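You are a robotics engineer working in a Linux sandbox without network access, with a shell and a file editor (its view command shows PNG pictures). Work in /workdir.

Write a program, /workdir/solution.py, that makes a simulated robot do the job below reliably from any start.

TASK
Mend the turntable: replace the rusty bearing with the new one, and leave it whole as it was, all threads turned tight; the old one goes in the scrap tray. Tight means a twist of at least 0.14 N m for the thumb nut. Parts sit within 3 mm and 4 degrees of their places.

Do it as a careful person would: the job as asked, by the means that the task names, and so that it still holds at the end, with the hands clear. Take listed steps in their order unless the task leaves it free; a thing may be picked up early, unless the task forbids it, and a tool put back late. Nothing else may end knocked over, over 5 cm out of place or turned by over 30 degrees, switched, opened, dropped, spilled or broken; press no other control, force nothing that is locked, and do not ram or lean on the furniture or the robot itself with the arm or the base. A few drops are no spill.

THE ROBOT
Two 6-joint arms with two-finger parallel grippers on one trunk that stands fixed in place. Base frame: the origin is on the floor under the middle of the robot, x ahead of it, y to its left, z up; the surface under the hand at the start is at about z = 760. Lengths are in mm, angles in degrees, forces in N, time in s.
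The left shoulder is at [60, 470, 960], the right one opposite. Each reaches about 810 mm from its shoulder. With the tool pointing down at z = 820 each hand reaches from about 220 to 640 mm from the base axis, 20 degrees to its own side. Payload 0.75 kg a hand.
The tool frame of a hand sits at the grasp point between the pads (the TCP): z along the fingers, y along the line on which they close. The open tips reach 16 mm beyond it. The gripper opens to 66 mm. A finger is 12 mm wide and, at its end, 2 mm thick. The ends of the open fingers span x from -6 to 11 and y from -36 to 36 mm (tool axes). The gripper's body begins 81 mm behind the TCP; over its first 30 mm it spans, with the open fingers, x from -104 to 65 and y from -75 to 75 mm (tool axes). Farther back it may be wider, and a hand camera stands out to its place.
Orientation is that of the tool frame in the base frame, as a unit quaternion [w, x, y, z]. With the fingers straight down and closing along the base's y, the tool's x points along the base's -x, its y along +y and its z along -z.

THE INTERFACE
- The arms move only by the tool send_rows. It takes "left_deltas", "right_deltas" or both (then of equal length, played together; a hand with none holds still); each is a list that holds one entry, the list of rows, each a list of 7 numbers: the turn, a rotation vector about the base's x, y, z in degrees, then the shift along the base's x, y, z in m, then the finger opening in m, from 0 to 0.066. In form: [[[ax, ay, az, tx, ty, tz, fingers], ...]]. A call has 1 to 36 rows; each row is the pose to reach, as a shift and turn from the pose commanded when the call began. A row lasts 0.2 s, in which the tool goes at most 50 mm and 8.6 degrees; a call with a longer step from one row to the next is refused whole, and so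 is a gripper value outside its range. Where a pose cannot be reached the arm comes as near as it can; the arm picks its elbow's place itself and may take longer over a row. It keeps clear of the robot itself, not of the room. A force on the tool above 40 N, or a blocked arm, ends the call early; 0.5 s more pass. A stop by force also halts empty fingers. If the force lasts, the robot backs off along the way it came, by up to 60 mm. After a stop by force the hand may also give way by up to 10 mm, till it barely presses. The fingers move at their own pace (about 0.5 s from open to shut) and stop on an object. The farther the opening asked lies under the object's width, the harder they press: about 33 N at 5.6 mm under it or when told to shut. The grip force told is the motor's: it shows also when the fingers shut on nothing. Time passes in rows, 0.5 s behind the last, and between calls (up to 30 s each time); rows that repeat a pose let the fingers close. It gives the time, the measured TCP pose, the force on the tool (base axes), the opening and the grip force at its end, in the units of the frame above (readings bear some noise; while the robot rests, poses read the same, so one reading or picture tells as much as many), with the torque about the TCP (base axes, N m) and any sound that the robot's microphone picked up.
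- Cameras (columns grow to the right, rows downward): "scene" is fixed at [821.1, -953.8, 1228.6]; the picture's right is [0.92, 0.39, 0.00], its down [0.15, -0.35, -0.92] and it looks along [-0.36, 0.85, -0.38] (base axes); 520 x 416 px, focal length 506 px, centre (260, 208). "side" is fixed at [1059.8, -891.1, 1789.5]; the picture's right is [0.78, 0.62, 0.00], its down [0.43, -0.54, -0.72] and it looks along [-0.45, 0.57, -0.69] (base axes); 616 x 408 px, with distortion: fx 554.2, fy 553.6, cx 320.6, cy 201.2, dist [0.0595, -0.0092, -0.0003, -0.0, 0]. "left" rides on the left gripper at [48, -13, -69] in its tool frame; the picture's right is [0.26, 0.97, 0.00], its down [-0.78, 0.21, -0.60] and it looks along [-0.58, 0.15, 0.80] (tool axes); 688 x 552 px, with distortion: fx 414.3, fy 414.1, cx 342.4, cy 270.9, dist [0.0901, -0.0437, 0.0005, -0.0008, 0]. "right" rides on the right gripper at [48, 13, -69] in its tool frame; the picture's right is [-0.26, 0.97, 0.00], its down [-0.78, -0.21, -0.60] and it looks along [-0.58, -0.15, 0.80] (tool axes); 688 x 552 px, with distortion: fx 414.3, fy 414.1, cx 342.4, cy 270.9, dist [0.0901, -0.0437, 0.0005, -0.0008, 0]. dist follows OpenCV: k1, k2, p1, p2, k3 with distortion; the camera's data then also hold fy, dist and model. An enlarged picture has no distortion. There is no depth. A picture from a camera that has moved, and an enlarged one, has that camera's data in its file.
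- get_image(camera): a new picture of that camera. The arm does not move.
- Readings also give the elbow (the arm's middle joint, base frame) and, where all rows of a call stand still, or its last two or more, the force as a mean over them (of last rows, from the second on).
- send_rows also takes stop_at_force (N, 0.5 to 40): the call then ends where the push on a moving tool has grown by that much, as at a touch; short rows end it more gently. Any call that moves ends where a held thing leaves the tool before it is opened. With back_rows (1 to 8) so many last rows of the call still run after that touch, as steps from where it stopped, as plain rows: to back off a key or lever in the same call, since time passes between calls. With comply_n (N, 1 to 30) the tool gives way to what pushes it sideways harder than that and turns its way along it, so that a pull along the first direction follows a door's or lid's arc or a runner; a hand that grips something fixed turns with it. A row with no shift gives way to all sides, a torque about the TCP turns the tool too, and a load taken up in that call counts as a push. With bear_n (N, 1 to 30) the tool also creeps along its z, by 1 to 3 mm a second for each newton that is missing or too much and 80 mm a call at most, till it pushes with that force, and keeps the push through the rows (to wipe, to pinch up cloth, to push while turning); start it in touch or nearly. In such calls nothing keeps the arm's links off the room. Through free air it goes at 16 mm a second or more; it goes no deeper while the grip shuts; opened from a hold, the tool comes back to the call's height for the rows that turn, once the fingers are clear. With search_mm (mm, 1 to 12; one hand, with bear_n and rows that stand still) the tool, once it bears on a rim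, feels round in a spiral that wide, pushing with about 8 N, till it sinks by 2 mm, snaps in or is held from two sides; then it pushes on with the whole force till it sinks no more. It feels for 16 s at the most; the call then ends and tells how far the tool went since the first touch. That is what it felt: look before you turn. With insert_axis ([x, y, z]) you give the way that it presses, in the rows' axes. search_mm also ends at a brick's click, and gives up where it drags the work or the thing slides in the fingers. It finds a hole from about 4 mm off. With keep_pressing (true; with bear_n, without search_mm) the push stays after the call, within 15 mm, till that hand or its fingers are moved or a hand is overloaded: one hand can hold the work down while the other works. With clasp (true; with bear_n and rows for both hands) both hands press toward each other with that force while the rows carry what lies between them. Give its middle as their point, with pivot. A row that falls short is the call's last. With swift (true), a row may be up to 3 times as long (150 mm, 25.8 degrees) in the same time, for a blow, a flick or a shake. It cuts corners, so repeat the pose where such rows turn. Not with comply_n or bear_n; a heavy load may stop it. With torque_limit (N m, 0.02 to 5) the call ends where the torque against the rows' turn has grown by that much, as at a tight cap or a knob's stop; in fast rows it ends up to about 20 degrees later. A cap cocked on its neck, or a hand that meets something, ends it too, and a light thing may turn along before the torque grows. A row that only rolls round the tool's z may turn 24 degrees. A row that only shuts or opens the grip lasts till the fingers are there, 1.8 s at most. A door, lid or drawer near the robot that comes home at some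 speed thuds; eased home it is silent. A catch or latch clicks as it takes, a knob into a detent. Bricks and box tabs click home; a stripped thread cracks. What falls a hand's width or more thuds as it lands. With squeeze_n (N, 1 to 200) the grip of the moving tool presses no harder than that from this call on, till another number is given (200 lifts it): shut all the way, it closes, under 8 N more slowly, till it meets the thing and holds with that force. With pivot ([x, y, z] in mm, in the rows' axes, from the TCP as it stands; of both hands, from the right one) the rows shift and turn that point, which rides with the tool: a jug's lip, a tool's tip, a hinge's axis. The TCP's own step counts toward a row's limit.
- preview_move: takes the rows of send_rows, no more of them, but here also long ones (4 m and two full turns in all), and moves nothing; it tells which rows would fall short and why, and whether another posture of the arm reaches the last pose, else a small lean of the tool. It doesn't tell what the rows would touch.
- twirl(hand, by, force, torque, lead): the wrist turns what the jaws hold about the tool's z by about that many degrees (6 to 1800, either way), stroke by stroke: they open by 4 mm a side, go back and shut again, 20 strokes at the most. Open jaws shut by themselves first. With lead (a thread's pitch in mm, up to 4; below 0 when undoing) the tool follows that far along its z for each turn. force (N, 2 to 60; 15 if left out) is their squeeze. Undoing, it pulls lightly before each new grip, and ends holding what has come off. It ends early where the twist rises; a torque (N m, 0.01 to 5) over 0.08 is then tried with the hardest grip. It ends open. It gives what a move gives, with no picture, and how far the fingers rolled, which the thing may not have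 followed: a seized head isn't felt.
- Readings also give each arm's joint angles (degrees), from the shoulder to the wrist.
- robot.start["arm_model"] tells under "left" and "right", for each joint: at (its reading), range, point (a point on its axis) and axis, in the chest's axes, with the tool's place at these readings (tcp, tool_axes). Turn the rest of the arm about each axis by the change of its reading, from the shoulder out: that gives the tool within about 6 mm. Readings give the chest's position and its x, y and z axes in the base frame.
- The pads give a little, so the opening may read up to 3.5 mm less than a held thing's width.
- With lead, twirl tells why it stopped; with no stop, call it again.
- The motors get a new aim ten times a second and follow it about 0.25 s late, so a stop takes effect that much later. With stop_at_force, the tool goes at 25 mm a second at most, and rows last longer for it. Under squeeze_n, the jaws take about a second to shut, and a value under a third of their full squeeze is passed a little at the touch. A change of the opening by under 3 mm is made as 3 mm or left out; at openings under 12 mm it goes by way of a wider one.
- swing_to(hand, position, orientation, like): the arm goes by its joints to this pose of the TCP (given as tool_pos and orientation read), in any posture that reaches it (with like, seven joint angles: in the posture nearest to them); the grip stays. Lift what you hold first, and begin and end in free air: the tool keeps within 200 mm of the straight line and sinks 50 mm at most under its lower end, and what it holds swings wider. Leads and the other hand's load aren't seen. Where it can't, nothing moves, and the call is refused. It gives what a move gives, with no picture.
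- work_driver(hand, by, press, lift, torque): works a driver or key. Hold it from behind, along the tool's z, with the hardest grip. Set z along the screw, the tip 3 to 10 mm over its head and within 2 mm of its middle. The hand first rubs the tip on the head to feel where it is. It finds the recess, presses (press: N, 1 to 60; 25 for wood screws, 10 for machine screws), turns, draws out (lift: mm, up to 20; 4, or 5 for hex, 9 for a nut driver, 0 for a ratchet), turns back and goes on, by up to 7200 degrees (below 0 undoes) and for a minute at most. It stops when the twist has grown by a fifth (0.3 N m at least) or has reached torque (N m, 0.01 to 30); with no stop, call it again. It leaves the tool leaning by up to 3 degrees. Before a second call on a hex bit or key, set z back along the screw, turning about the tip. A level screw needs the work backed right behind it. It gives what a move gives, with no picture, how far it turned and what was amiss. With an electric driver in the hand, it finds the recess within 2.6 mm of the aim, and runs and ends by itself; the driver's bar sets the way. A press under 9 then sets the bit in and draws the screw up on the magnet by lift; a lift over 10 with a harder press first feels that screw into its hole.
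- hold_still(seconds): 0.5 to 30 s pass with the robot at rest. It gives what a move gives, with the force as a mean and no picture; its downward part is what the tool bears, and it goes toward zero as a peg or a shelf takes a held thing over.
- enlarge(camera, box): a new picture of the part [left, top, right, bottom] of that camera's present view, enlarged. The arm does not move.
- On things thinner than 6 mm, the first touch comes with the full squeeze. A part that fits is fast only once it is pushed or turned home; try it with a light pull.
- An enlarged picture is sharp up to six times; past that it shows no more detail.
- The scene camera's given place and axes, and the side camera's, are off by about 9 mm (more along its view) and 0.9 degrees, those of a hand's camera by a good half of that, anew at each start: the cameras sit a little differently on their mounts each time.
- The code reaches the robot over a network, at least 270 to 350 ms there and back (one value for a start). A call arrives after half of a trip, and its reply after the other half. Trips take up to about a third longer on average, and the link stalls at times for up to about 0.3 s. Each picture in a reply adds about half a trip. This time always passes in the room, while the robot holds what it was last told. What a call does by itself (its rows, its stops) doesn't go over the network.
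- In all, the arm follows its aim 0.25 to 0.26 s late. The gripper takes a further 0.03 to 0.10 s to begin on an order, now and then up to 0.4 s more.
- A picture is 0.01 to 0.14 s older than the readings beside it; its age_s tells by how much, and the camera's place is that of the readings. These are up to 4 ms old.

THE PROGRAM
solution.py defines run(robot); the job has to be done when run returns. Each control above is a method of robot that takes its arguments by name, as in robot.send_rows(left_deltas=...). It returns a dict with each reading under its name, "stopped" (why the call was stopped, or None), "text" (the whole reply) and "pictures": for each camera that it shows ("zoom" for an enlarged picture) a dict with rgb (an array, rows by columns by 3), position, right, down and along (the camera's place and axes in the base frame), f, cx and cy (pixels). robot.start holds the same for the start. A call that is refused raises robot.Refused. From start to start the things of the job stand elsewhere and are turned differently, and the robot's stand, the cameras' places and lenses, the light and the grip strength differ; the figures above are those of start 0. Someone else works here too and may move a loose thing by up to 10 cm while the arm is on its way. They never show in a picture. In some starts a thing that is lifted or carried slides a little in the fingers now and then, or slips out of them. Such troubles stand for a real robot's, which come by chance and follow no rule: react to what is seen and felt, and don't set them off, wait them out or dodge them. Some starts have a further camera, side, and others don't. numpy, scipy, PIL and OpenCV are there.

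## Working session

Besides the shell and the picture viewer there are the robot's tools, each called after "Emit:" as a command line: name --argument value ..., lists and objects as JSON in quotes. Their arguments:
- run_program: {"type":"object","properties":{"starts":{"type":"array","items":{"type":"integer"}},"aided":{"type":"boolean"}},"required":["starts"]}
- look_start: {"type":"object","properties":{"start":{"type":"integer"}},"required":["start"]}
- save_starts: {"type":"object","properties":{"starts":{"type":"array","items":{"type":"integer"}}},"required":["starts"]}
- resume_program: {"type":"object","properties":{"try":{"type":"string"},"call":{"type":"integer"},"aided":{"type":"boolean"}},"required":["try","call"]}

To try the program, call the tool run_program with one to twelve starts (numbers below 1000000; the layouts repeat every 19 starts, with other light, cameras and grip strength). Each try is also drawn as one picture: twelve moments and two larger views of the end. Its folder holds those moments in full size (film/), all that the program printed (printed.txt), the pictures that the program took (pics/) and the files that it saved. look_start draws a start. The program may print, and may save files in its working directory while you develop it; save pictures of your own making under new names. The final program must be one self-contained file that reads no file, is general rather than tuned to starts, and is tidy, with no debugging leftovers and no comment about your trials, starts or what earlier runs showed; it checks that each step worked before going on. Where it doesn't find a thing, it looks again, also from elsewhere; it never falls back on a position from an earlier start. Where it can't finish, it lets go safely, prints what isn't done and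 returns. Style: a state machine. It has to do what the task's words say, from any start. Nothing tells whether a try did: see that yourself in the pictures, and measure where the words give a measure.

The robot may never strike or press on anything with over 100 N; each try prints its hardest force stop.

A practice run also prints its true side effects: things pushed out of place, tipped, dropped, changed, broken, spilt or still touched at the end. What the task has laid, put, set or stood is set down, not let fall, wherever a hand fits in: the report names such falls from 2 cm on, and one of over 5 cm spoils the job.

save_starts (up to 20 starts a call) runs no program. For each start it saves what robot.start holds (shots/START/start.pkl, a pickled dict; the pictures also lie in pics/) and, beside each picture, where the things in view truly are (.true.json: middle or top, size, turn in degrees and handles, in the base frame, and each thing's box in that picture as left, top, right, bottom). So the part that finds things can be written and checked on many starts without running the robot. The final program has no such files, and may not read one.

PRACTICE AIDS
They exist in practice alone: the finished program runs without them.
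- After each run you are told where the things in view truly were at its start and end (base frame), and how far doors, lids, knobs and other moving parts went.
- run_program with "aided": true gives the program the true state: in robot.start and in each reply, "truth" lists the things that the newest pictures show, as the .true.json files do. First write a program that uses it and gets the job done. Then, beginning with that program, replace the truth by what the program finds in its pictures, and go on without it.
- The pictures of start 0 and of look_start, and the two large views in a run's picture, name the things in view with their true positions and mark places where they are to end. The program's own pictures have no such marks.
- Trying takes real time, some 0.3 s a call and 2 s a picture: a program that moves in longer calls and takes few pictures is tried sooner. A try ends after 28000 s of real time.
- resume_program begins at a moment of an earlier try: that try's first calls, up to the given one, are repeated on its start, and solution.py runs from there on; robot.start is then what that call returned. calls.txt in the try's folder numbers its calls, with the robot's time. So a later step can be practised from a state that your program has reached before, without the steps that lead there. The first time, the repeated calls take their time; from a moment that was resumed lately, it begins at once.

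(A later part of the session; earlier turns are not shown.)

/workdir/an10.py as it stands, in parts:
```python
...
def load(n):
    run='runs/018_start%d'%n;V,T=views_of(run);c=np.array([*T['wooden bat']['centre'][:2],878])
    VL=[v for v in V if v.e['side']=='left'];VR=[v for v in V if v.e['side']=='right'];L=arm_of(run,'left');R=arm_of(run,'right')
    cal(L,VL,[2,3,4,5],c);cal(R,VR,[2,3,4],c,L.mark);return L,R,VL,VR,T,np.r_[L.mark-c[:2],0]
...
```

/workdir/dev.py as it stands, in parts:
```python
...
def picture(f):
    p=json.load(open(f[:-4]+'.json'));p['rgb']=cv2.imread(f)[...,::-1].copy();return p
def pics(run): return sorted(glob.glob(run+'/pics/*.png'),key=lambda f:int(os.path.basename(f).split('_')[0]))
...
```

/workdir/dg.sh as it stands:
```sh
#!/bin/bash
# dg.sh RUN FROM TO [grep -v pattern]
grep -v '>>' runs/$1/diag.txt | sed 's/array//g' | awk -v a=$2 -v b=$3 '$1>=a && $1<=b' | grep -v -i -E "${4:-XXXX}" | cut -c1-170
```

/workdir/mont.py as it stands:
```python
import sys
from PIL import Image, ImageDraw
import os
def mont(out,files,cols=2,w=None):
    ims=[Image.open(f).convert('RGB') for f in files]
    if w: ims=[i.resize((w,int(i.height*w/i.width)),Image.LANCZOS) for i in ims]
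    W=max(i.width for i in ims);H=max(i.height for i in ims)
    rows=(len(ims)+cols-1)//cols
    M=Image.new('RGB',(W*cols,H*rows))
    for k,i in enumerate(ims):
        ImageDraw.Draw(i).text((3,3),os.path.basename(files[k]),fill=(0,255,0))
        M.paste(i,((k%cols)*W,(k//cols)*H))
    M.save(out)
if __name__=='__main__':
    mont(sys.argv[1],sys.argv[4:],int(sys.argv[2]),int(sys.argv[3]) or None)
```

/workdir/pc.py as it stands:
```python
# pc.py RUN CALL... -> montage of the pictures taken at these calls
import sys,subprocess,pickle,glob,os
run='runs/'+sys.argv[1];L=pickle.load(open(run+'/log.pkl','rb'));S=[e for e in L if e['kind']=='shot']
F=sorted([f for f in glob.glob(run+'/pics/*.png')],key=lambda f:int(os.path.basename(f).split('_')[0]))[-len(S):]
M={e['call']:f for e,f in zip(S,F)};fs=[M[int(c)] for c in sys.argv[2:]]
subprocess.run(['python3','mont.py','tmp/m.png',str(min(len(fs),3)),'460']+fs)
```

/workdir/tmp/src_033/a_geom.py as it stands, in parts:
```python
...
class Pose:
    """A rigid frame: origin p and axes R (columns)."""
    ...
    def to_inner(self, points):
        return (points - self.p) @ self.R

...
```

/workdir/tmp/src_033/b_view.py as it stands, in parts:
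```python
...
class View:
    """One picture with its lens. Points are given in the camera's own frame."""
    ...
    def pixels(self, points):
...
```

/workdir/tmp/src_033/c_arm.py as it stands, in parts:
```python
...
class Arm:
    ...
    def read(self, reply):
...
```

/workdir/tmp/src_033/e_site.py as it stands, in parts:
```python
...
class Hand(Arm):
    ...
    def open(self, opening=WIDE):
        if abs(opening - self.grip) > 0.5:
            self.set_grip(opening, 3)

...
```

Emit:
run_program --starts '[40,41,42,43,44,45,47,48,51,53,58]' --aided true

```text
start 40: the program ran to its end; ended at 757 s after 539 calls; force stops 0; side effects: none; picture: runs/034_start40/film.png
truly, at the start (base frame, mm): turntable foot middle [398.0, 103.0, 824.0], turned -113.0 degrees; new bearing middle [371.0, -119.0, 776.0], turned 93.0 degrees; turntable plate middle [398.0, 103.0, 843.0], turned -113.0 degrees; wooden bat middle [398.0, 103.0, 867.0], turned -113.0 degrees; thumb nut middle [398.0, 103.0, 872.0], turned -113.0 degrees; rusty bearing middle [398.0, 103.0, 816.0], turned -113.0 degrees; whirler scrap top [464.0, -155.0, 774.0], turned -92.0 degrees; scrap tray middle [464.0, -155.0, 783.0], turned -92.0 degrees; repair board middle [413.0, 72.0, 778.0], turned -92.0 degrees; phone middle [659.0, 283.0, 765.0], turned -126.0 degrees; painted plate middle [699.0, -18.0, 771.0], turned -90.0 degrees; turntable leaflet middle [391.0, -484.0, 893.0], turned -87.0 degrees
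truly, at the end (base frame, mm): turntable foot middle [398.0, 102.0, 824.0], turned -113.0 degrees; new bearing middle [398.0, 102.0, 816.0], turned 92.0 degrees; turntable plate middle [398.0, 102.0, 843.0], turned -115.0 degrees; wooden bat middle [398.0, 102.0, 867.0], turned -113.0 degrees; thumb nut middle [398.0, 102.0, 872.0], turned -99.0 degrees; rusty bearing middle [464.0, -154.0, 780.0], turned -127.0 degrees; whirler scrap top [464.0, -155.0, 774.0], turned -92.0 degrees; turntable leaflet middle [391.0, -484.0, 893.0], turned -87.0 degrees; scrap tray middle [464.0, -155.0, 783.0], turned -92.0 degrees
The turntable is mended, and the rusty bearing is in the scrap tray.

start 41: the program ran to its end; ended at 795 s after 556 calls; force stops 0; side effects: none; picture: runs/034_start41/film.png
truly, at the start (base frame, mm): turntable foot middle [356.0, 59.0, 824.0], turned -69.0 degrees; new bearing middle [314.0, -217.0, 776.0], turned -10.0 degrees; turntable plate middle [356.0, 59.0, 843.0], turned -69.0 degrees; wooden bat middle [356.0, 59.0, 867.0], turned -69.0 degrees; thumb nut middle [356.0, 59.0, 872.0], turned -69.0 degrees; rusty bearing middle [356.0, 59.0, 816.0], turned -69.0 degrees; whirler scrap top [412.0, -198.0, 774.0], turned -91.0 degrees; scrap tray middle [412.0, -198.0, 783.0], turned -91.0 degrees; repair board middle [354.0, 28.0, 778.0], turned -91.0 degrees; painted plate middle [649.0, -68.0, 771.0], turned -90.0 degrees; phone middle [609.0, 233.0, 765.0], turned -126.0 degrees; turntable leaflet middle [351.0, -530.0, 893.0], turned -93.0 degrees
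truly, at the end (base frame, mm): turntable foot middle [355.0, 60.0, 824.0], turned -69.0 degrees; new bearing middle [356.0, 60.0, 816.0], turned -25.0 degrees; turntable plate middle [355.0, 60.0, 843.0], turned -70.0 degrees; wooden bat middle [356.0, 60.0, 867.0], turned -70.0 degrees; thumb nut middle [355.0, 60.0, 872.0], turned -79.0 degrees; rusty bearing middle [413.0, -198.0, 780.0], turned -54.0 degrees; whirler scrap top [413.0, -197.0, 774.0], turned -91.0 degrees; scrap tray middle [413.0, -197.0, 783.0], turned -91.0 degrees; turntable leaflet middle [351.0, -530.0, 893.0], turned -93.0 degrees; repair board middle [354.0, 28.0, 778.0], turned -91.0 degrees
The turntable is mended, and the rusty bearing is in the scrap tray.

start 42: the program ran to its end; ended at 637 s after 474 calls; force stops 0; side effects: none; picture: runs/034_start42/film.png
truly, at the start (base frame, mm): turntable foot middle [310.0, 62.0, 824.0], turned -96.0 degrees; new bearing middle [445.0, 38.0, 776.0], turned -150.0 degrees; turntable plate middle [310.0, 62.0, 843.0], turned -96.0 degrees; wooden bat middle [310.0, 62.0, 867.0], turned -96.0 degrees; thumb nut middle [310.0, 62.0, 872.0], turned -96.0 degrees; rusty bearing middle [310.0, 62.0, 816.0], turned -96.0 degrees; whirler scrap top [330.0, -117.0, 774.0], turned 1.0 degrees; scrap tray middle [330.0, -117.0, 783.0], turned 1.0 degrees; repair board middle [364.0, 123.0, 778.0], turned -92.0 degrees; phone middle [609.0, 333.0, 765.0], turned -126.0 degrees; turntable leaflet middle [317.0, -464.0, 893.0], turned -90.0 degrees
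truly, at the end (base frame, mm): turntable foot middle [308.0, 62.0, 824.0], turned -97.0 degrees; new bearing middle [309.0, 62.0, 816.0], turned -150.0 degrees; turntable plate middle [308.0, 62.0, 843.0], turned -98.0 degrees; wooden bat middle [418.0, 343.0, 806.0], turned -95.0 degrees; thumb nut middle [428.0, 51.0, 776.0], turned -95.0 degrees; rusty bearing middle [327.0, -120.0, 780.0], turned -102.0 degrees; whirler scrap top [330.0, -118.0, 774.0], turned 1.0 degrees; turntable leaflet middle [317.0, -464.0, 893.0], turned -90.0 degrees; scrap tray middle [330.0, -118.0, 783.0], turned 1.0 degrees; repair board middle [363.0, 123.0, 778.0], turned -92.0 degrees
truly, parts that move: phone side button slides from 0 (shut) to 1 (open) mm: -0 at the start, -0 to -0 on the way, -0 at the end
Trouble while trying to put the thumb nut back: the thumb nut is not where it was
Trouble while trying to put the thumb nut back: the fingers missed the thumb nut
Trouble while trying to put the thumb nut back: the fingers don't get round the thumb nut
Trouble while trying to put the thumb nut back: the fingers don't get round the thumb nut
Trouble while trying to put the thumb nut back: the fingers don't get round the thumb nut
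Trouble while trying to put the thumb nut back: the fingers don't get round the thumb nut
Not done: put the thumb nut back; tighten the thumb nut; put the bat back; check the work and clear the hands.

start 43: the program ran to its end; ended at 543 s after 315 calls; force stops 0; side effects: none; picture: runs/034_start43/film.png
truly, at the start (base frame, mm): turntable foot middle [336.0, 39.0, 824.0], turned -147.0 degrees; new bearing middle [330.0, -101.0, 776.0], turned 15.0 degrees; turntable plate middle [336.0, 39.0, 843.0], turned -147.0 degrees; wooden bat middle [336.0, 39.0, 867.0], turned -147.0 degrees; thumb nut middle [336.0, 39.0, 872.0], turned -147.0 degrees; rusty bearing middle [336.0, 39.0, 816.0], turned -147.0 degrees; whirler scrap top [414.0, -170.0, 774.0], turned -91.0 degrees; repair board middle [360.0, 57.0, 778.0], turned -91.0 degrees; scrap tray middle [414.0, -170.0, 783.0], turned -91.0 degrees
truly, at the end (base frame, mm): turntable foot middle [336.0, 39.0, 824.0], turned -146.0 degrees; new bearing middle [330.0, -101.0, 776.0], turned 15.0 degrees; turntable plate middle [336.0, 39.0, 843.0], turned -147.0 degrees; wooden bat middle [412.0, 278.0, 806.0], turned -147.0 degrees; thumb nut middle [409.0, 190.0, 784.0], turned -88.0 degrees; rusty bearing middle [336.0, 39.0, 816.0], turned -147.0 degrees; whirler scrap top [414.0, -170.0, 774.0], turned -91.0 degrees; scrap tray middle [414.0, -170.0, 783.0], turned -91.0 degrees; turntable leaflet middle [352.0, -547.0, 893.0], turned -88.0 degrees; repair board middle [360.0, 57.0, 778.0], turned -91.0 degrees
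truly, parts that move: phone side button slides from 0 (shut) to 1 (open) mm: -0 at the start, -0 to -0 on the way, -0 at the end
Trouble while trying to unscrew the thumb nut: the fingers missed the thumb nut
Trouble while trying to unscrew the thumb nut: the thumb nut is not where it was
Trouble while trying to unscrew the thumb nut: the thumb nut is nowhere to be seen
Trouble while trying to unscrew the thumb nut: the thumb nut is not where it was
Trouble while trying to unscrew the thumb nut: the thumb nut is nowhere to be seen
Trouble while trying to unscrew the thumb nut: the thumb nut is not where it was
Not done: unscrew the thumb nut; take the thumb nut off; take the plate off; put the rusty bearing in the scrap tray; fit the new bearing; put the plate back; put the thumb nut back; tighten the thumb nut; put the bat back; check the work and clear the hands.

start 44: the program ran to its end; ended at 737 s after 514 calls; force stops 0; side effects: none; picture: runs/034_start44/film.png
truly, at the start (base frame, mm): turntable foot middle [434.0, 106.0, 824.0], turned -99.0 degrees; new bearing middle [339.0, -79.0, 776.0], turned 154.0 degrees; turntable plate middle [434.0, 106.0, 843.0], turned -99.0 degrees; wooden bat middle [434.0, 106.0, 867.0], turned -99.0 degrees; thumb nut middle [434.0, 106.0, 872.0], turned -99.0 degrees; rusty bearing middle [434.0, 106.0, 816.0], turned -99.0 degrees; whirler scrap top [478.0, -68.0, 774.0], turned 94.0 degrees; scrap tray middle [478.0, -68.0, 783.0], turned 94.0 degrees; repair board middle [410.0, 36.0, 778.0], turned -93.0 degrees; turntable leaflet middle [375.0, -510.0, 893.0], turned -92.0 degrees
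truly, at the end (base frame, mm): turntable foot middle [434.0, 106.0, 824.0], turned -99.0 degrees; new bearing middle [435.0, 106.0, 816.0], turned 169.0 degrees; turntable plate middle [435.0, 106.0, 843.0], turned -99.0 degrees; wooden bat middle [435.0, 105.0, 867.0], turned -99.0 degrees; thumb nut middle [434.0, 106.0, 872.0], turned -42.0 degrees; rusty bearing middle [478.0, -67.0, 780.0], turned -99.0 degrees; whirler scrap top [478.0, -68.0, 774.0], turned 94.0 degrees; turntable leaflet middle [375.0, -510.0, 893.0], turned -92.0 degrees
The turntable is mended, and the rusty bearing is in the scrap tray.

start 45: the program ran to its end; ended at 793 s after 537 calls; force stops 0; side effects: none; picture: runs/034_start45/film.png
truly, at the start (base frame, mm): turntable foot middle [372.0, 39.0, 824.0], turned -84.0 degrees; new bearing middle [494.0, -50.0, 776.0], turned -99.0 degrees; turntable plate middle [372.0, 39.0, 843.0], turned -84.0 degrees; wooden bat middle [372.0, 39.0, 867.0], turned -84.0 degrees; thumb nut middle [372.0, 39.0, 872.0], turned -84.0 degrees; rusty bearing middle [372.0, 39.0, 816.0], turned -84.0 degrees; whirler scrap top [476.0, -158.0, 774.0], turned -90.0 degrees; repair board middle [418.0, 68.0, 778.0], turned -90.0 degrees; scrap tray middle [476.0, -158.0, 783.0], turned -90.0 degrees; phone middle [659.0, 283.0, 765.0], turned -126.0 degrees
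truly, at the end (base frame, mm): turntable foot middle [372.0, 39.0, 824.0], turned -84.0 degrees; new bearing middle [372.0, 38.0, 816.0], turned -130.0 degrees; turntable plate middle [372.0, 39.0, 843.0], turned -84.0 degrees; wooden bat middle [373.0, 38.0, 867.0], turned -87.0 degrees; thumb nut middle [372.0, 39.0, 872.0], turned -44.0 degrees; rusty bearing middle [477.0, -155.0, 780.0], turned -67.0 degrees; whirler scrap top [476.0, -158.0, 774.0], turned -90.0 degrees; turntable leaflet middle [385.0, -535.0, 893.0], turned -87.0 degrees
The turntable is mended, and the rusty bearing is in the scrap tray.

start 47: the program ran to its end; ended at 808 s after 537 calls; force stops 0; side effects: none; picture: runs/034_start47/film.png
truly, at the start (base frame, mm): turntable foot middle [367.0, 71.0, 824.0], turned -93.0 degrees; new bearing middle [352.0, -70.0, 776.0], turned -5.0 degrees; turntable plate middle [367.0, 71.0, 843.0], turned -93.0 degrees; wooden bat middle [367.0, 71.0, 867.0], turned -93.0 degrees; thumb nut middle [367.0, 71.0, 872.0], turned -93.0 degrees; rusty bearing middle [367.0, 71.0, 816.0], turned -93.0 degrees; whirler scrap top [465.0, -159.0, 774.0], turned -91.0 degrees; repair board middle [409.0, 67.0, 778.0], turned -91.0 degrees; phone middle [659.0, 283.0, 765.0], turned -126.0 degrees; scrap tray middle [465.0, -159.0, 783.0], turned -91.0 degrees
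truly, at the end (base frame, mm): turntable foot middle [367.0, 71.0, 824.0], turned -94.0 degrees; new bearing middle [367.0, 71.0, 816.0], turned -3.0 degrees; turntable plate middle [367.0, 71.0, 843.0], turned -85.0 degrees; wooden bat middle [367.0, 70.0, 867.0], turned -95.0 degrees; thumb nut middle [367.0, 71.0, 872.0], turned -62.0 degrees; rusty bearing middle [466.0, -160.0, 780.0], turned -78.0 degrees; whirler scrap top [466.0, -158.0, 774.0], turned -91.0 degrees; turntable leaflet middle [386.0, -528.0, 893.0], turned -95.0 degrees
Trouble while trying to put the plate back: the left arm ran into something
Trouble while trying to put the plate back: the plate slipped out of the fingers
Trouble while trying to put the thumb nut back: the thumb nut slipped out of the fingers
The turntable is mended, and the rusty bearing is in the scrap tray.

start 48: the program ran to its end; ended at 540 s after 344 calls; force stops 0; side effects: none; picture: runs/034_start48/film.png
truly, at the start (base frame, mm): turntable foot middle [374.0, 111.0, 824.0], turned -118.0 degrees; new bearing middle [341.0, -71.0, 776.0], turned 42.0 degrees; turntable plate middle [374.0, 111.0, 843.0], turned -118.0 degrees; wooden bat middle [374.0, 111.0, 867.0], turned -118.0 degrees; thumb nut middle [374.0, 111.0, 872.0], turned -118.0 degrees; rusty bearing middle [374.0, 111.0, 816.0], turned -118.0 degrees; whirler scrap top [473.0, -86.0, 774.0], turned -89.0 degrees; repair board middle [409.0, 138.0, 778.0], turned -89.0 degrees; scrap tray middle [473.0, -86.0, 783.0], turned -89.0 degrees; turntable leaflet middle [394.0, -446.0, 893.0], turned -89.0 degrees; painted plate middle [699.0, 83.0, 771.0], turned -90.0 degrees; phone middle [659.0, 383.0, 765.0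], turned -126.0 degrees
truly, at the end (base frame, mm): turntable foot middle [374.0, 110.0, 824.0], turned -118.0 degrees; new bearing middle [393.0, -43.0, 776.0], turned 40.0 degrees; turntable plate middle [307.0, 256.0, 792.0], turned -118.0 degrees; wooden bat middle [456.0, 358.0, 806.0], turned -117.0 degrees; thumb nut middle [296.0, 376.0, 776.0], turned -40.0 degrees; rusty bearing middle [468.0, -83.0, 780.0], turned -177.0 degrees; whirler scrap top [473.0, -85.0, 774.0], turned -89.0 degrees; turntable leaflet middle [394.0, -446.0, 893.0], turned -89.0 degrees; repair board middle [409.0, 138.0, 778.0], turned -89.0 degrees
Trouble while trying to fit the new bearing: the new bearing is not where it was
Trouble while trying to fit the new bearing: the new bearing is not where it was
Trouble while trying to fit the new bearing: the new bearing is not where it was
Trouble while trying to fit the new bearing: the new bearing is not where it was
Trouble while trying to fit the new bearing: the new bearing is not where it was
Trouble while trying to fit the new bearing: the new bearing is not where it was
Not done: fit the new bearing; put the plate back; put the thumb nut back; tighten the thumb nut; put the bat back; check the work and clear the hands.

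start 51: the program ran to its end; ended at 802 s after 554 calls; force stops 0; side effects: none; picture: runs/034_start51/film.png
truly, at the start (base frame, mm): turntable foot middle [394.0, 60.0, 824.0], turned -93.0 degrees; new bearing middle [357.0, -68.0, 776.0], turned -37.0 degrees; turntable plate middle [394.0, 60.0, 843.0], turned -93.0 degrees; wooden bat middle [394.0, 60.0, 867.0], turned -93.0 degrees; thumb nut middle [394.0, 60.0, 872.0], turned -93.0 degrees; rusty bearing middle [394.0, 60.0, 816.0], turned -93.0 degrees; whirler scrap top [473.0, -147.0, 774.0], turned -88.0 degrees; repair board middle [407.0, 76.0, 778.0], turned -88.0 degrees; scrap tray middle [473.0, -147.0, 783.0], turned -88.0 degrees
truly, at the end (base frame, mm): turntable foot middle [394.0, 60.0, 824.0], turned -93.0 degrees; new bearing middle [395.0, 60.0, 816.0], turned -36.0 degrees; turntable plate middle [394.0, 60.0, 843.0], turned -91.0 degrees; wooden bat middle [395.0, 59.0, 867.0], turned -93.0 degrees; thumb nut middle [394.0, 60.0, 872.0], turned -129.0 degrees; rusty bearing middle [472.0, -145.0, 780.0], turned -77.0 degrees; whirler scrap top [473.0, -147.0, 774.0], turned -88.0 degrees; turntable leaflet middle [364.0, -547.0, 893.0], turned -89.0 degrees; repair board middle [407.0, 76.0, 778.0], turned -88.0 degrees
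The turntable is mended, and the rusty bearing is in the scrap tray.

start 53: the program ran to its end; ended at 394 s after 254 calls; force stops 0; side effects: none; picture: runs/034_start53/film.png
truly, at the start (base frame, mm): turntable foot middle [322.0, 88.0, 824.0], turned -129.0 degrees; new bearing middle [277.0, -77.0, 776.0], turned -90.0 degrees; turntable plate middle [322.0, 88.0, 843.0], turned -129.0 degrees; wooden bat middle [322.0, 88.0, 867.0], turned -129.0 degrees; thumb nut middle [322.0, 88.0, 872.0], turned -129.0 degrees; rusty bearing middle [322.0, 88.0, 816.0], turned -129.0 degrees; whirler scrap top [375.0, -103.0, 774.0], turned 171.0 degrees; scrap tray middle [375.0, -103.0, 783.0], turned 171.0 degrees; repair board middle [353.0, 92.0, 778.0], turned -90.0 degrees; painted plate middle [649.0, 33.0, 771.0], turned -90.0 degrees; turntable leaflet middle [353.0, -454.0, 893.0], turned -91.0 degrees; braided cord middle [633.0, -310.0, 766.0]
truly, at the end (base frame, mm): turntable foot middle [320.0, 88.0, 824.0], turned -131.0 degrees; new bearing middle [277.0, -77.0, 776.0], turned -90.0 degrees; turntable plate middle [256.0, 232.0, 792.0], turned -131.0 degrees; wooden bat middle [406.0, 315.0, 806.0], turned -130.0 degrees; thumb nut middle [258.0, 364.0, 776.0], turned -88.0 degrees; rusty bearing middle [320.0, 88.0, 816.0], turned -131.0 degrees; whirler scrap top [375.0, -103.0, 774.0], turned 171.0 degrees; turntable leaflet middle [353.0, -454.0, 893.0], turned -91.0 degrees; repair board middle [353.0, 92.0, 778.0], turned -90.0 degrees; scrap tray middle [375.0, -103.0, 783.0], turned 171.0 degrees
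Trouble while trying to put the rusty bearing in the scrap tray: the rusty bearing is not where it was
Trouble while trying to put the rusty bearing in the scrap tray: the rusty bearing is not where it was
Trouble while trying to put the rusty bearing in the scrap tray: the rusty bearing is not where it was
Trouble while trying to put the rusty bearing in the scrap tray: the rusty bearing is not where it was
Trouble while trying to put the rusty bearing in the scrap tray: the rusty bearing is not where it was
Trouble while trying to put the rusty bearing in the scrap tray: the rusty bearing is not where it was
Not done: put the rusty bearing in the scrap tray; fit the new bearing; put the plate back; put the thumb nut back; tighten the thumb nut; put the bat back; check the work and clear the hands.

start 58: the program ran to its end; ended at 791 s after 527 calls; force stops 0; side effects: none; picture: runs/034_start58/film.png
truly, at the start (base frame, mm): turntable foot middle [386.0, 135.0, 824.0], turned -58.0 degrees; new bearing middle [362.0, -49.0, 776.0], turned 17.0 degrees; turntable plate middle [386.0, 135.0, 843.0], turned -58.0 degrees; wooden bat middle [386.0, 135.0, 867.0], turned -58.0 degrees; thumb nut middle [386.0, 135.0, 872.0], turned -58.0 degrees; rusty bearing middle [386.0, 135.0, 816.0], turned -58.0 degrees; whirler scrap top [466.0, -79.0, 774.0], turned -89.0 degrees; scrap tray middle [466.0, -79.0, 783.0], turned -89.0 degrees; repair board middle [404.0, 145.0, 778.0], turned -89.0 degrees; turntable leaflet middle [357.0, -445.0, 893.0], turned -90.0 degrees
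truly, at the end (base frame, mm): turntable foot middle [385.0, 135.0, 824.0], turned -58.0 degrees; new bearing middle [386.0, 135.0, 816.0], turned 2.0 degrees; turntable plate middle [385.0, 134.0, 843.0], turned -62.0 degrees; wooden bat middle [385.0, 133.0, 867.0], turned -58.0 degrees; thumb nut middle [385.0, 135.0, 872.0], turned 23.0 degrees; rusty bearing middle [464.0, -78.0, 780.0], turned -57.0 degrees; whirler scrap top [466.0, -79.0, 774.0], turned -89.0 degrees; turntable leaflet middle [357.0, -445.0, 893.0], turned -90.0 degrees; repair board middle [404.0, 146.0, 778.0], turned -89.0 degrees
The turntable is mended, and the rusty bearing is in the scrap tray.
```

```bash
cd /workdir
for s in 42 43 48 53 47; do tail -1 runs/034_start$s/diag.txt; done; bash dg.sh 034_start53 180 232 'hop'
```

```text
474 SURVEY@0 BAT_OFF@48 UNSCREW@78 NUT_OFF@162 PLATE_OFF@188 OLD_OFF@223 NEW_ON@255 PLATE_ON@305 NUT_ON@353 NUT_ON@361 NUT_ON@381 NUT_ON@403 NUT_ON@420 NUT_ON@441
315 SURVEY@0 BAT_OFF@44 UNSCREW@73 UNSCREW@145 UNSCREW@163 UNSCREW@211 UNSCREW@245 UNSCREW@283
344 SURVEY@0 BAT_OFF@44 UNSCREW@73 NUT_OFF@143 PLATE_OFF@168 OLD_OFF@201 NEW_ON@260 NEW_ON@270 NEW_ON@285 NEW_ON@298 NEW_ON@311 NEW_ON@324
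254 SURVEY@0 BAT_OFF@44 UNSCREW@73 NUT_OFF@144 PLATE_OFF@171 OLD_OFF@200 OLD_OFF@203 OLD_OFF@212 OLD_OFF@221 OLD_OFF@230 OLD_OFF@239
537 SURVEY@0 BAT_OFF@44 UNSCREW@74 NUT_OFF@143 PLATE_OFF@168 OLD_OFF@198 NEW_ON@257 PLATE_ON@308 PLATE_ON@327 PLATE_ON@329 NUT_ON@339 NUT_ON@355 TIGHTEN@396 BAT_ON@489 CHECK@527
186 hold plate [ 2.76 -0.    8.51] ax [ 0.13 -0.17] world ax [ 0.25 -0.09] d [ 4.24 13.23 -0.34] true (([319.,  87., 932.]), 0) w 41.4
186      fits [('pla', 0.9, 0.64), ('pla', 0.88, 0.65), ('pla', 0.88, 0.65)]
186 took plate left e1 lean 0 yaw -45 to [252.9  245.35 814.  ] -45
189  travel left [254.88 243.41 852.5 ] yaw -45 err [ 0.27  1.09  1.11 -0.28 -0.12 -0.37]
190 hold plate [ 2.78 -0.02  8.45] ax [ 0.09 -0.21] world ax [-0.03  0.21] d [-2.04 11.67 -1.05] true (([255., 235., 845.]), 1) w 41.4
190      fits [('pla', 0.86, 0.65), ('pla', 0.86, 0.65), ('pla', 0.86, 0.65)]
191  travel left [254.91 243.42 834.44] yaw -45 err [ 0.49  0.24  0.23 -0.32 -0.12 -0.3 ]
195 descend left 0.03496387673806112
200 sight left plate [254.17 244.42 813.96] ax [ 0.25 -0.12] d [-1.83 12.42 -0.04] true (([256., 232., 814.]), 0)
200      fits [('pla', 0.94, 0.73), ('pla', 0.93, 0.73), ('pla', 0.92, 0.73)]
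200 ===== OLD_OFF
202  travel left [321.74 103.94 920.33] yaw -60 err [-3.81  0.82  0.84  0.32  0.2   0.18]
203 sight left rusty bearing NONE d None true (([320.,  88., 821.]), 0)
203      fits [('rus', 0.42, 0.4), ('rus', 0.3, 0.65), ('rus', 0.28, 0.52)]
203 ===== OLD_OFF
206  travel left [289.47 192.13 983.26] yaw -70 err [ 3.65 -3.11  3.91 -0.44 -0.37 -0.13]
208  travel left [306.7  124.3  909.49] yaw -55 err [-0.7   1.57  0.88 -0.    0.06 -0.1 ]
209      fits [('rus', 0.87, 1.0), ('rus', 0.58, 1.0), ('rus', 0.57, 1.0)]
211  travel left [321.26 104.28 919.24] yaw -60 err [-0.17 -0.12  5.05  0.13 -0.18 -0.  ]
212 sight left rusty bearing NONE d None true (([320.,  88., 821.]), 0)
212      fits [('rus', 0.71, 1.0), ('rus', 0.71, 1.0), ('rus', 0.7, 1.0)]
212 ===== OLD_OFF
215  travel left [265.98 148.16 994.2 ] yaw -40 err [ 0.65 -0.5   0.08 -0.45 -0.27 -0.41]
217  travel left [308.04 124.15 910.82] yaw -54 err [-1.28  0.72 -1.5   0.12  0.17 -0.04]
218      fits [('rus', 0.77, 1.0), ('rus', 0.53, 1.0), ('rus', 0.47, 0.79)]
220  travel left [321.12 104.18 919.25] yaw -60 err [ 0.53 -0.47  3.58 -0.02 -0.42 -0.03]
221 sight left rusty bearing NONE d None true (([320.,  88., 821.]), 0)
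221      fits [('rus', 0.73, 1.0), ('rus', 0.72, 1.0), ('rus', 0.72, 1.0)]
221 ===== OLD_OFF
224  travel left [297.15 170.35 994.2 ] yaw -70 err [ 1.21 -0.84  1.33 -0.37 -0.33 -0.1 ]
226  travel left [316.03 128.28 910.16] yaw -74 err [-0.06  2.23 -0.07  0.21  0.25  0.27]
227      fits [('rus', 0.83, 1.0), ('rus', 0.63, 1.0), ('rus', 0.61, 1.0)]
229  travel left [320.8  104.09 919.14] yaw -60 err [-0.01  0.12  3.65 -0.29 -0.23 -0.08]
230 sight left rusty bearing NONE d None true (([320.,  88., 821.]), 0)
230      fits [('rus', 0.73, 1.0), ('rus', 0.73, 1.0), ('rus', 0.49, 1.0)]
230 ===== OLD_OFF
```

```bash
cd /workdir && python3 pc.py 034_start53 203 209 212; bash dg.sh 034_start48 260 300 'hop|travel'
```

```text
260 sight right rusty bearing [464.98 -87.35 785.9 ] ax [0.45 0.05] d [-3.02 -4.35  0.9 ] true (([468., -83., 785.]), 0)
260      fits [('rus', 0.94, 1.0), ('rus', 0.93, 1.0), ('rus', 0.75, 1.0)]
260 ===== NEW_ON
265 sight left foot [364.36  98.35 877.01] ax [ 0.01 -0.07] d [ -9.64 -11.65   0.01] true (([374., 110., 877.]), 0)
265      fits [('foo', 0.93, 0.6), ('foo', 0.93, 0.6), ('foo', 0.93, 0.6)]
268 sight left new bearing [327.19 -82.54 781.78] ax [0.68 0.12] d [-13.81 -11.54   0.78] true (([341., -71., 781.]), 0)
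268      fits [('new', 0.98, 0.67), ('new', 0.98, 0.67), ('new', 0.96, 0.68)]
270 sight left new bearing NONE d None true (([393., -43., 781.]), 0)
270      fits [('new', 0.09, 0.96), ('new', 0.09, 1.0), ('new', 0.08, 0.95)]
270 ===== NEW_ON
279      fits [('new', 1.0, 1.0), ('new', 0.98, 0.5), ('new', 0.47, 1.0)]
282 sight left foot [364.41  98.57 877.  ] ax [-0.    0.01] d [ -9.59 -11.43  -0.  ] true (([374., 110., 877.]), 0)
282      fits [('new', 0.94, 1.0), ('new', 0.94, 1.0), ('new', 0.93, 1.0)]
285 sight left new bearing NONE d None true (([393., -43., 781.]), 0)
285      fits [('new', 1.0, 0.16), ('new', 0.41, 1.0), ('new', 0.41, 1.0)]
285 ===== NEW_ON
292      fits [('new', 0.96, 0.66), ('new', 0.95, 1.0), ('new', 0.69, 0.54)]
295 sight left foot [364.33  98.47 877.  ] ax [-0.01 -0.  ] d [ -9.67 -11.53   0.  ] true (([374., 110., 877.]), 0)
295      fits [('new', 0.94, 1.0), ('new', 0.94, 1.0), ('new', 0.94, 1.0)]
298 sight left new bearing NONE d None true (([393., -43., 781.]), 0)
298      fits [('new', 1.0, 0.16), ('new', 0.46, 1.0), ('new', 0.29, 1.0)]
298 ===== NEW_ON
```

View /workdir/tmp/m.png

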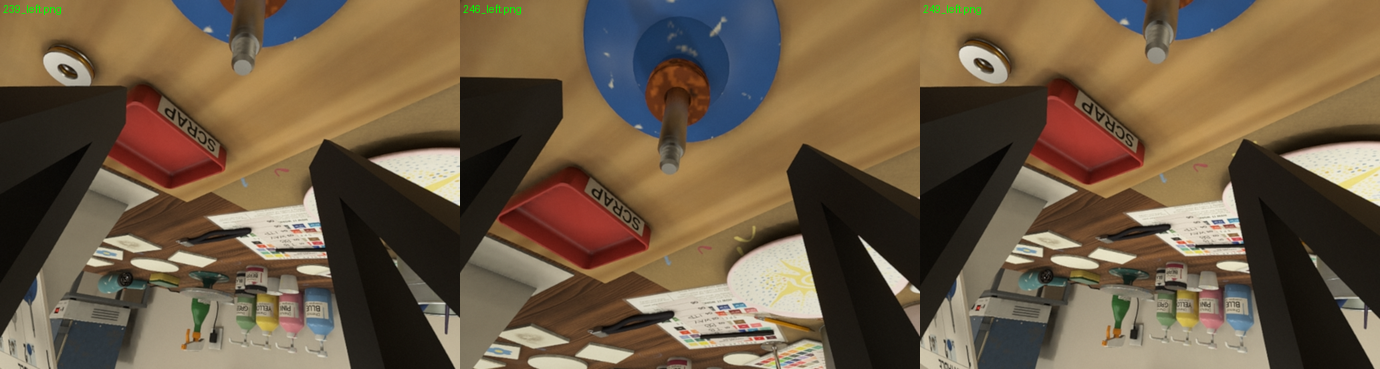

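```bash
cd /workdir && cat > an20.py <<'E'
import sys,glob,pickle,json
exec(open('dev.py').read())
np.set_printoptions(precision=2,suppress=True,linewidth=200)
for run in sorted(glob.glob('runs/034*')+glob.glob('runs/031*')):
    L=pickle.load(open(run+'/log.pkl','rb'))
    for side in ('left',):
        e=[e for e in L if e['kind']=='pic' and e['side']==side][-1];M=Pose(*e['mount'])
        v=View(picture([f for f in pics(run) if side in f][-1]))
        px=v.pixels(M.to_inner(np.array([[2.9,0,97.5],[2.9,0,16]])))
        print(run[9:],side[0],M.p.round(0),M.R[:,2],v.focal[0].round(),v.width,v.height,px.round().ravel())
E
python3 an20.py
```

```text
start30 l [ 50. -14. -67.] [-0.57  0.15  0.81] 414.0 688 552 [346. 122. 349. 230.]
start31 l [ 52. -12. -73.] [-0.57  0.15  0.81] 414.0 688 552 [338. 119. 336. 220.]
start32 l [ 43. -11. -69.] [-0.57  0.15  0.81] 414.0 688 552 [343. 103. 344. 201.]
start33 l [ 54.  -9. -75.] [-0.57  0.14  0.81] 414.0 688 552 [335. 122. 330. 223.]
start34 l [ 32. -11. -59.] [-0.57  0.15  0.81] 414.0 688 552 [352.  72. 360. 167.]
start35 l [ 43.  -9. -62.] [-0.58  0.15  0.8 ] 414.0 688 552 [336. 100. 333. 208.]
start36 l [ 48. -12. -71.] [-0.57  0.16  0.8 ] 414.0 688 552 [338. 111. 337. 212.]
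start37 l [ 53. -17. -79.] [-0.58  0.15  0.8 ] 414.0 688 552 [350. 119. 355. 216.]
start40 l [ 47. -12. -73.] [-0.58  0.15  0.8 ] 414.0 688 552 [344. 100. 343. 197.]
start41 l [ 53. -13. -69.] [-0.57  0.15  0.81] 414.0 688 552 [345. 126. 344. 234.]
start42 l [ 55. -17. -79.] [-0.58  0.15  0.8 ] 414.0 688 552 [354. 124. 358. 223.]
start43 l [ 48. -11. -69.] [-0.57  0.15  0.81] 414.0 688 552 [338. 114. 335. 217.]
start44 l [ 49. -17. -69.] [-0.58  0.16  0.8 ] 414.0 688 552 [353. 115. 361. 220.]
start45 l [ 44. -12. -68.] [-0.57  0.16  0.8 ] 414.0 688 552 [343. 102. 345. 202.]
start47 l [ 45. -15. -69.] [-0.58  0.15  0.8 ] 414.0 688 552 [355. 103. 362. 203.]
start48 l [ 47.  -4. -73.] [-0.57  0.16  0.81] 414.0 688 552 [319. 103. 307. 197.]
start51 l [ 49. -14. -75.] [-0.57  0.16  0.81] 414.0 688 552 [342. 114. 344. 211.]
start53 l [ 37.  -9. -55.] [-0.57  0.16  0.8 ] 414.0 688 552 [339.  88. 339. 197.]
start58 l [ 44. -18. -66.] [-0.58  0.15  0.8 ] 414.0 688 552 [361. 106. 373. 210.]
```

```bash
cd /workdir && bash dg.sh 034_start42 353 403 'XXX'; grep -n 'took' runs/034_start42/diag.txt | cut -c1-120
```

```text
353 sight left plate [310.63  67.38 865.09] ax [ 0.02 -0.14] d [2.63 5.38 0.09] true (([308.,  62., 865.]), 0)
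353      fits [('pla', 0.93, 0.92), ('pla', 0.93, 0.92), ('pla', 0.92, 0.92)]
353 ===== NUT_ON
354  travel left [310.63  67.38 919.5 ] yaw -45 err [-0.64  0.59 -1.94  0.26  0.26 -0.05]
355 sight left plate [310.27  67.05 864.96] ax [ 0.   -0.03] d [ 2.27  5.05 -0.04] true (([308.,  62., 865.]), 0)
355      fits [('pla', 0.96, 0.87), ('pla', 0.95, 0.87), ('pla', 0.95, 0.87)]
358  travel left [461.83 136.14 878.5 ] yaw -45 err [ 0.47 -0.25 -0.24  0.15  0.08 -0.16]
359 sight left thumb nut [462.4  135.92 781.48] ax [-0.1  -0.48] d [ 1.4   5.92 -0.52] true (([461., 130., 782.]), 0)
359      fits [('thu', 0.93, 1.0), ('thu', 0.9, 1.0), ('thu', 0.9, 1.0)]
360  travel left [462.4  135.92 811.48] yaw -45 err [-0.51  0.95  2.02 -0.01  0.17 -0.07]
361 sight left thumb nut NONE d None true (([429.,  54., 782.]), 0)
361      fits [('thu', 0.24, 1.0), ('thu', 0.23, 1.0), ('thu', 0.21, 1.0)]
361 ===== NUT_ON
363   HOP left [461.52 136.98 817.48] err [-0.08  0.04 -0.6   0.04  0.06 -0.  ] Fz -7.5
365  travel left [433.96 176.07 964.39] yaw -55 err [ 0.03 -0.94  1.41 -0.23 -0.41  0.09]
367  travel left [539.51 301.19 854.03] yaw -19 err [-4.06  0.24  1.84  0.04  0.18  0.08]
368      fits [('thu', 0.65, 1.0), ('thu', 0.61, 0.46), ('thu', 0.58, 1.0)]
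369  travel left [310.27  67.05 919.5 ] yaw -45 err [-0.15  1.35  0.56  0.01  0.14  0.2 ]
370 sight left plate [310.59  67.01 865.  ] ax [-0.01 -0.02] d [ 2.59  5.01 -0.  ] true (([308.,  62., 865.]), 0)
370      fits [('pla', 0.95, 0.87), ('pla', 0.95, 0.87), ('pla', 0.95, 0.87)]
372  travel left [547.07 304.96 877.08] yaw -30 err [-2.46 -0.1  -1.07  0.06  0.27 -0.31]
373 sight left thumb nut [547.98 305.1  782.99] ax [4.17 0.48] d [119.98 254.1    0.99] true (([428.,  51., 782.]), 0)
373      fits [('thu', 0.63, 1.0), ('thu', 0.59, 1.0), ('thu', 0.58, 1.0)]
374  travel left [547.98 305.1  812.99] yaw -30 err [-0.82  1.96  0.47  0.16  0.06 -0.03]
375 sight left thumb nut [547.11 305.03 780.6 ] ax [-0.74  0.23] d [119.11 254.03  -1.4 ] true (([428.,  51., 782.]), 0)
375      fits [('thu', 0.56, 1.0), ('thu', 0.55, 1.0), ('thu', 0.54, 1.0)]
376   hop left [547.11 305.03 800.6 ] err [-0.46  0.76 -0.44  0.1   0.41  0.07] Fz 3.9
377   hop left [547.11 305.03 800.6 ] err [-0.72  0.21 -1.54  0.07  0.31 -0.  ] Fz -7.2
378   hop left [547.11 305.03 800.6 ] err [-0.21  0.51 -0.18  0.13 -0.06 -0.11] Fz -4.7
379   HOP left [547.11 305.03 791.85] err [ 0.82 -0.84  1.12 -0.23 -0.28 -0.07] Fz 3.5
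380   HOP left [547.11 305.03 787.1 ] err [ 0.61 -0.68  0.21 -0.25 -0.12 -0.19] Fz 3.3
381 ===== NUT_ON
384   HOP left [549.1  304.58 798.51] err [ 0.88 -0.15  0.03 -0.09 -0.28  0.01] Fz -7.7
385   HOP left [549.1  304.58 811.63] err [ 0.69 -0.11  0.4  -0.08 -0.26  0.01] Fz -7.2
386   HOP left [549.1  304.58 824.76] err [ 0.52 -0.02  0.05 -0.07 -0.23  0.12] Fz -6.6
387   HOP left [549.1  304.58 837.88] err [ 0.47  0.36  0.65 -0.07 -0.25  0.15] Fz -6.8
388   HOP left [549.1  304.58 851.  ] err [ 0.11  0.25  0.26 -0.13 -0.43 -0.07] Fz -7.2
390  travel left [310.59  67.01 919.5 ] yaw -45 err [-0.26  0.65 -1.19 -0.38  0.11 -0.  ]
391 sight left plate [310.26  67.2  865.07] ax [ 0.02 -0.02] d [2.26 5.2  0.07] true (([308.,  62., 865.]), 0)
391      fits [('pla', 0.95, 0.87), ('pla', 0.95, 0.87), ('pla', 0.94, 0.87)]
393  travel left [547.11 305.03 877.1 ] yaw -30 err [ 2.02 -0.56 -0.1   0.14 -0.15 -0.24]
394 sight left thumb nut [583.77 280.48 779.87] ax [-0.47  0.82] d [155.77 229.48  -2.13] true (([428.,  51., 782.]), 0)
394      fits [('thu', 0.7, 1.0), ('thu', 0.7, 1.0), ('thu', 0.67, 1.0)]
395  travel left [583.77 280.48 809.87] yaw -30 err [ 0.43  1.17 -0.51 -0.14  0.24 -0.04]
396 sight left thumb nut [587.43 278.65 774.98] ax [ 0.5  -0.52] d [159.43 227.65  -7.02] true (([428.,  51., 782.]), 0)
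396      fits [('thu', 0.63, 1.0), ('thu', 0.61, 1.0), ('thu', 0.54, 1.0)]
397   hop left [587.43 278.65 794.98] err [-1.16  0.52  0.06 -0.14  0.3  -0.19] Fz 3.7
398   hop left [587.43 278.65 794.98] err [ 1.27 -0.84 -1.11 -0.08 -0.42 -0.24] Fz 1.6
399   hop left [587.43 278.65 794.98] err [-0.56 -0.22 -0.53  0.12  0.14 -0.25] Fz -5.7
400   HOP left [587.43 278.65 786.23] err [-0.04  0.44  0.63 -0.02 -0.25 -0.26] Fz 4.3
401   HOP left [587.43 278.65 781.48] err [ 0.88  0.09  2.52  0.04 -0.06 -0.16] Fz 4.8
402   HOP left [587.43 278.65 781.48] err [ 1.15  0.05  2.34 -0.09 -0.44 -0.16] Fz 2.8
403   HOP left [587.43 278.65 781.48] err [ 1.09  0.05  2.5  -0.05 -0.34 -0.16] Fz 5.1
403 ===== NUT_ON
47:63 took wooden bat left e4 lean 0 yaw -90 to [414.14 348.64 817.  ] -90
166:174 took thumb nut left e1 lean 0 yaw -45 to [461.32 137.99 782.  ] -45
201:208 took plate left e0 lean 0 yaw -60 to [262.55 230.66 814.  ] -60
237:241 took rusty bearing left e37 lean 24 yaw -60 to [ 330.95 -114.32  785.  ] -60
267:269 took new bearing left e6 lean 8 yaw -60 to [308.98  68.19 821.  ] -60
318:319 took plate left e0 lean 0 yaw -60 to [309.3   69.14 865.  ] -60
```

```bash
cd /workdir && python3 pc.py 034_start42 366 368 375; bash dg.sh 034_start43 100 165 'travel|hop left|fits'| cut -c1-150
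```

```text
103   roll (23.0,) J6 161.1 lead 0.90 M [-0.22 -0.28 -0.05] Fz 0.1 None
106   roll () J6 -161.2 lead -0.80 M [0.28 0.16 0.02] Fz 1.6 None
107 sight left thumb nut [338.45  43.   881.14] ax [ 0.26 -1.05] d [2.45 4.   0.14] true (([336.,  39., 881.]), 0)
107 nut height 3.14
107    foot [336.0, 39.0, 824.0] -146.0 nut yaw 101.0 w 37.5 gf 0.1
111   roll (23.0,) J6 161.0 lead 1.00 M [-0.18 -0.31 -0.09] Fz -0.3 None
114   roll () J6 -161.4 lead -0.60 M [-0.04 -0.09 -0.02] Fz -0.7 None
115 sight left thumb nut [338.18  42.94 882.49] ax [ 0.1  -1.14] d [2.18 3.94 0.49] true (([336.,  39., 882.]), 0)
115 nut height 4.49
115    foot [336.0, 39.0, 824.0] -146.0 nut yaw 56.0 w 37.8 gf 0.0
117   roll (23.0,) J6 161.1 lead 0.90 M [-0.19 -0.12 -0.03] Fz -0.1 None
120   roll () J6 -161.4 lead -0.60 M [-0.04 -0.11  0.01] Fz 0.3 None
121 sight left thumb nut [338.15  43.06 883.54] ax [ 0.3  -1.14] d [ 2.15  4.06 -0.46] true (([336.,  39., 884.]), 0)
121 nut height 5.54
121    foot [336.0, 39.0, 824.0] -146.0 nut yaw 21.0 w 38.3 gf 0.1
123   roll (23.0,) J6 161.1 lead 0.90 M [-0.31 -0.13 -0.03] Fz 0.3 None
126   roll () J6 -161.2 lead -0.80 M [-0.32 -0.14  0.05] Fz -2.8 None
127 sight left thumb nut [338.08  43.33 884.31] ax [ 0.27 -0.88] d [ 2.08  4.33 -0.69] true (([336.,  39., 885.]), 0)
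127 nut height 6.31
127    foot [336.0, 39.0, 824.0] -146.0 nut yaw -16.0 w 37.5 gf 0.1
129   roll (23.0,) J6 161.6 lead 0.40 M [-0.2  -0.15 -0.02] Fz 0.1 None
132   roll () J6 -161.1 lead -0.90 M [0.24 0.14 0.03] Fz 2.6 None
133 sight left thumb nut [338.25  42.83 885.04] ax [ 0.55 -0.95] d [2.25 3.83 0.04] true (([336.,  39., 885.]), 0)
133 nut height 7.04
133    foot [336.0, 39.0, 824.0] -146.0 nut yaw -53.0 w 38.6 gf 0.0
137   roll (23.0,) J6 161.2 lead 0.80 M [ 0.22  0.07 -0.06] Fz -0.9 None
140   roll () J6 -161.1 lead -0.90 M [-0.2  -0.05  0.01] Fz -2.4 None
141 sight left thumb nut [352.18  34.48 897.48] ax [ 5.01 -1.47] d [ -56.82 -155.52   94.48] true (([409., 190., 803.]), 90)
141 nut height 19.48
141    foot [336.0, 39.0, 824.0] -146.0 nut yaw -88.0 w 37.8 gf 0.0
145 ===== UNSCREW
154 sight left thumb nut [331.42  51.29 930.36] ax [-4.53  5.14] d [ -77.58 -138.71  127.36] true (([409., 190., 803.]), 90)
156 sight left thumb nut [323.45  57.31 923.79] ax [2.67 1.76] d [ -85.55 -132.69  120.79] true (([409., 190., 803.]), 90)
162   roll () J6 -161.4 lead -0.60 M [0.31 0.12 0.  ] Fz 1.1 None
163 sight left thumb nut NONE d None true (([409., 190., 803.]), 90)
163 ===== UNSCREW
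```

View /workdir/tmp/m.png

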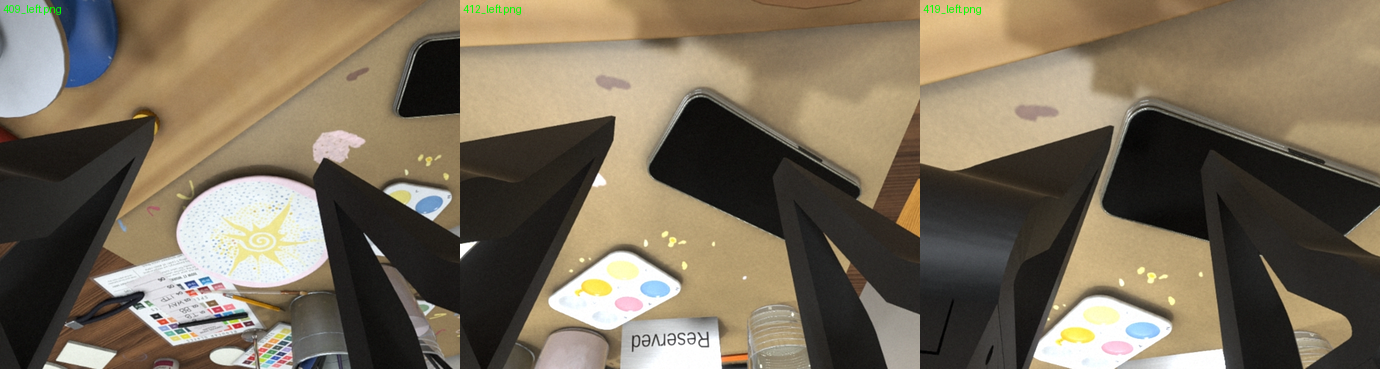

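```bash
cd /workdir && awk '$1>=133 && $1<=141' runs/034_start43/diag.txt | cut -c1-220; cat tr.py | head -20; python3 tr.py 034_start43 132 141; python3 pc.py 034_start43 127 133 141
```

```text
133 sight left thumb nut [338.25  42.83 885.04] ax [ 0.55 -0.95] d [2.25 3.83 0.04] true (array([336.,  39., 885.]), 0)
133      fits [('thu', 0.91, 1.0), ('thu', 0.88, 1.0), ('thu', 0.88, 1.0)]
133 nut height 7.04
133    foot [336.0, 39.0, 824.0] -146.0 nut yaw -53.0 w 38.6 gf 0.0
134   hop left [338.25  42.83 891.54] err [ 0.22  0.9  -0.87 -0.07  0.23 -0.13] Fz -6.6
135   hop left [338.25  42.83 891.54] err [-0.24  0.55 -0.55 -0.04  0.13 -0.26] Fz -3.9
137   roll (23.0,) J6 161.2 lead 0.80 M [ 0.22  0.07 -0.06] Fz -0.9 None
140   roll () J6 -161.1 lead -0.90 M [-0.2  -0.05  0.01] Fz -2.4 None
141 sight left thumb nut [352.18  34.48 897.48] ax [ 5.01 -1.47] d [ -56.82 -155.52   94.48] true (array([409., 190., 803.]), 90)
141      fits [('thu', 0.63, 0.99), ('thu', 0.57, 0.99), ('thu', 0.44, 1.0)]
141 nut height 19.48
141    foot [336.0, 39.0, 824.0] -146.0 nut yaw -88.0 w 37.8 gf 0.0
# tr.py RUN A B : pose after each motion call
import sys,pickle,numpy as np
np.set_printoptions(suppress=True,precision=1,linewidth=200)
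L=pickle.load(open('runs/%s/log.pkl'%sys.argv[1],'rb'))
for e in L:
    if e['kind'] in('rows','swing') and int(sys.argv[2])<=e['call']<=int(sys.argv[3]):
        r=e['r'];s=e['side'];print(e['call'],e['kind'][0],'t%.1f'%r['t'],e['pose'][0],'ax',np.degrees(e['pose'][1][:2,2]),'J6 %.0f'%e['q'][5],'w',r[s+'_grip_width'],'g',r[s+'_gripper_force'],'F',r[s+'_contact_force'],'Mz',r[s+'_moment'][2],e.get('o') or '')
132 r t220.4 [339.7  42.7 890.7] ax [ 0.1 -0.4] J6 -161 w 38.6 g 0.0 F [7.4, -11.3, 2.6] Mz 0.03 
134 s t222.1 [338.5  43.7 890.7] ax [-0.2 -0.1] J6 -162 w 38.6 g 0.0 F [1.0, -1.5, -6.6] Mz 0.0 
135 s t223.2 [338.   43.4 891. ] ax [-0.1 -0. ] J6 -162 w 38.6 g 0.0 F [-4.4, 8.0, -3.9] Mz 0.0 
136 r t225.7 [338.5  43.2 892.1] ax [-0.1 -0.1] J6 -162 w 27.0 g 4.5 F [-5.4, 7.3, -0.1] Mz -0.02 {'squeeze_n': 5.0}
137 r t229.6 [339.   42.2 894.4] ax [ 0.3 -0. ] J6 161 w 27.0 g 4.5 F [1.0, -0.8, -0.9] Mz -0.06 
138 s t230.7 [338.6  42.8 894.6] ax [0.2 0.1] J6 161 w 27.0 g 4.2 F [-3.0, 3.8, -3.6] Mz 0.07 
139 r t232.4 [338.7  42.6 894.6] ax [0.2 0. ] J6 161 w 37.8 g 0.0 F [3.0, -4.5, 0.1] Mz -0.01 
140 r t236.2 [338.7  42.5 894.6] ax [ 0.2 -0. ] J6 -161 w 37.8 g 0.0 F [-0.9, 3.3, -2.4] Mz 0.01 
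```

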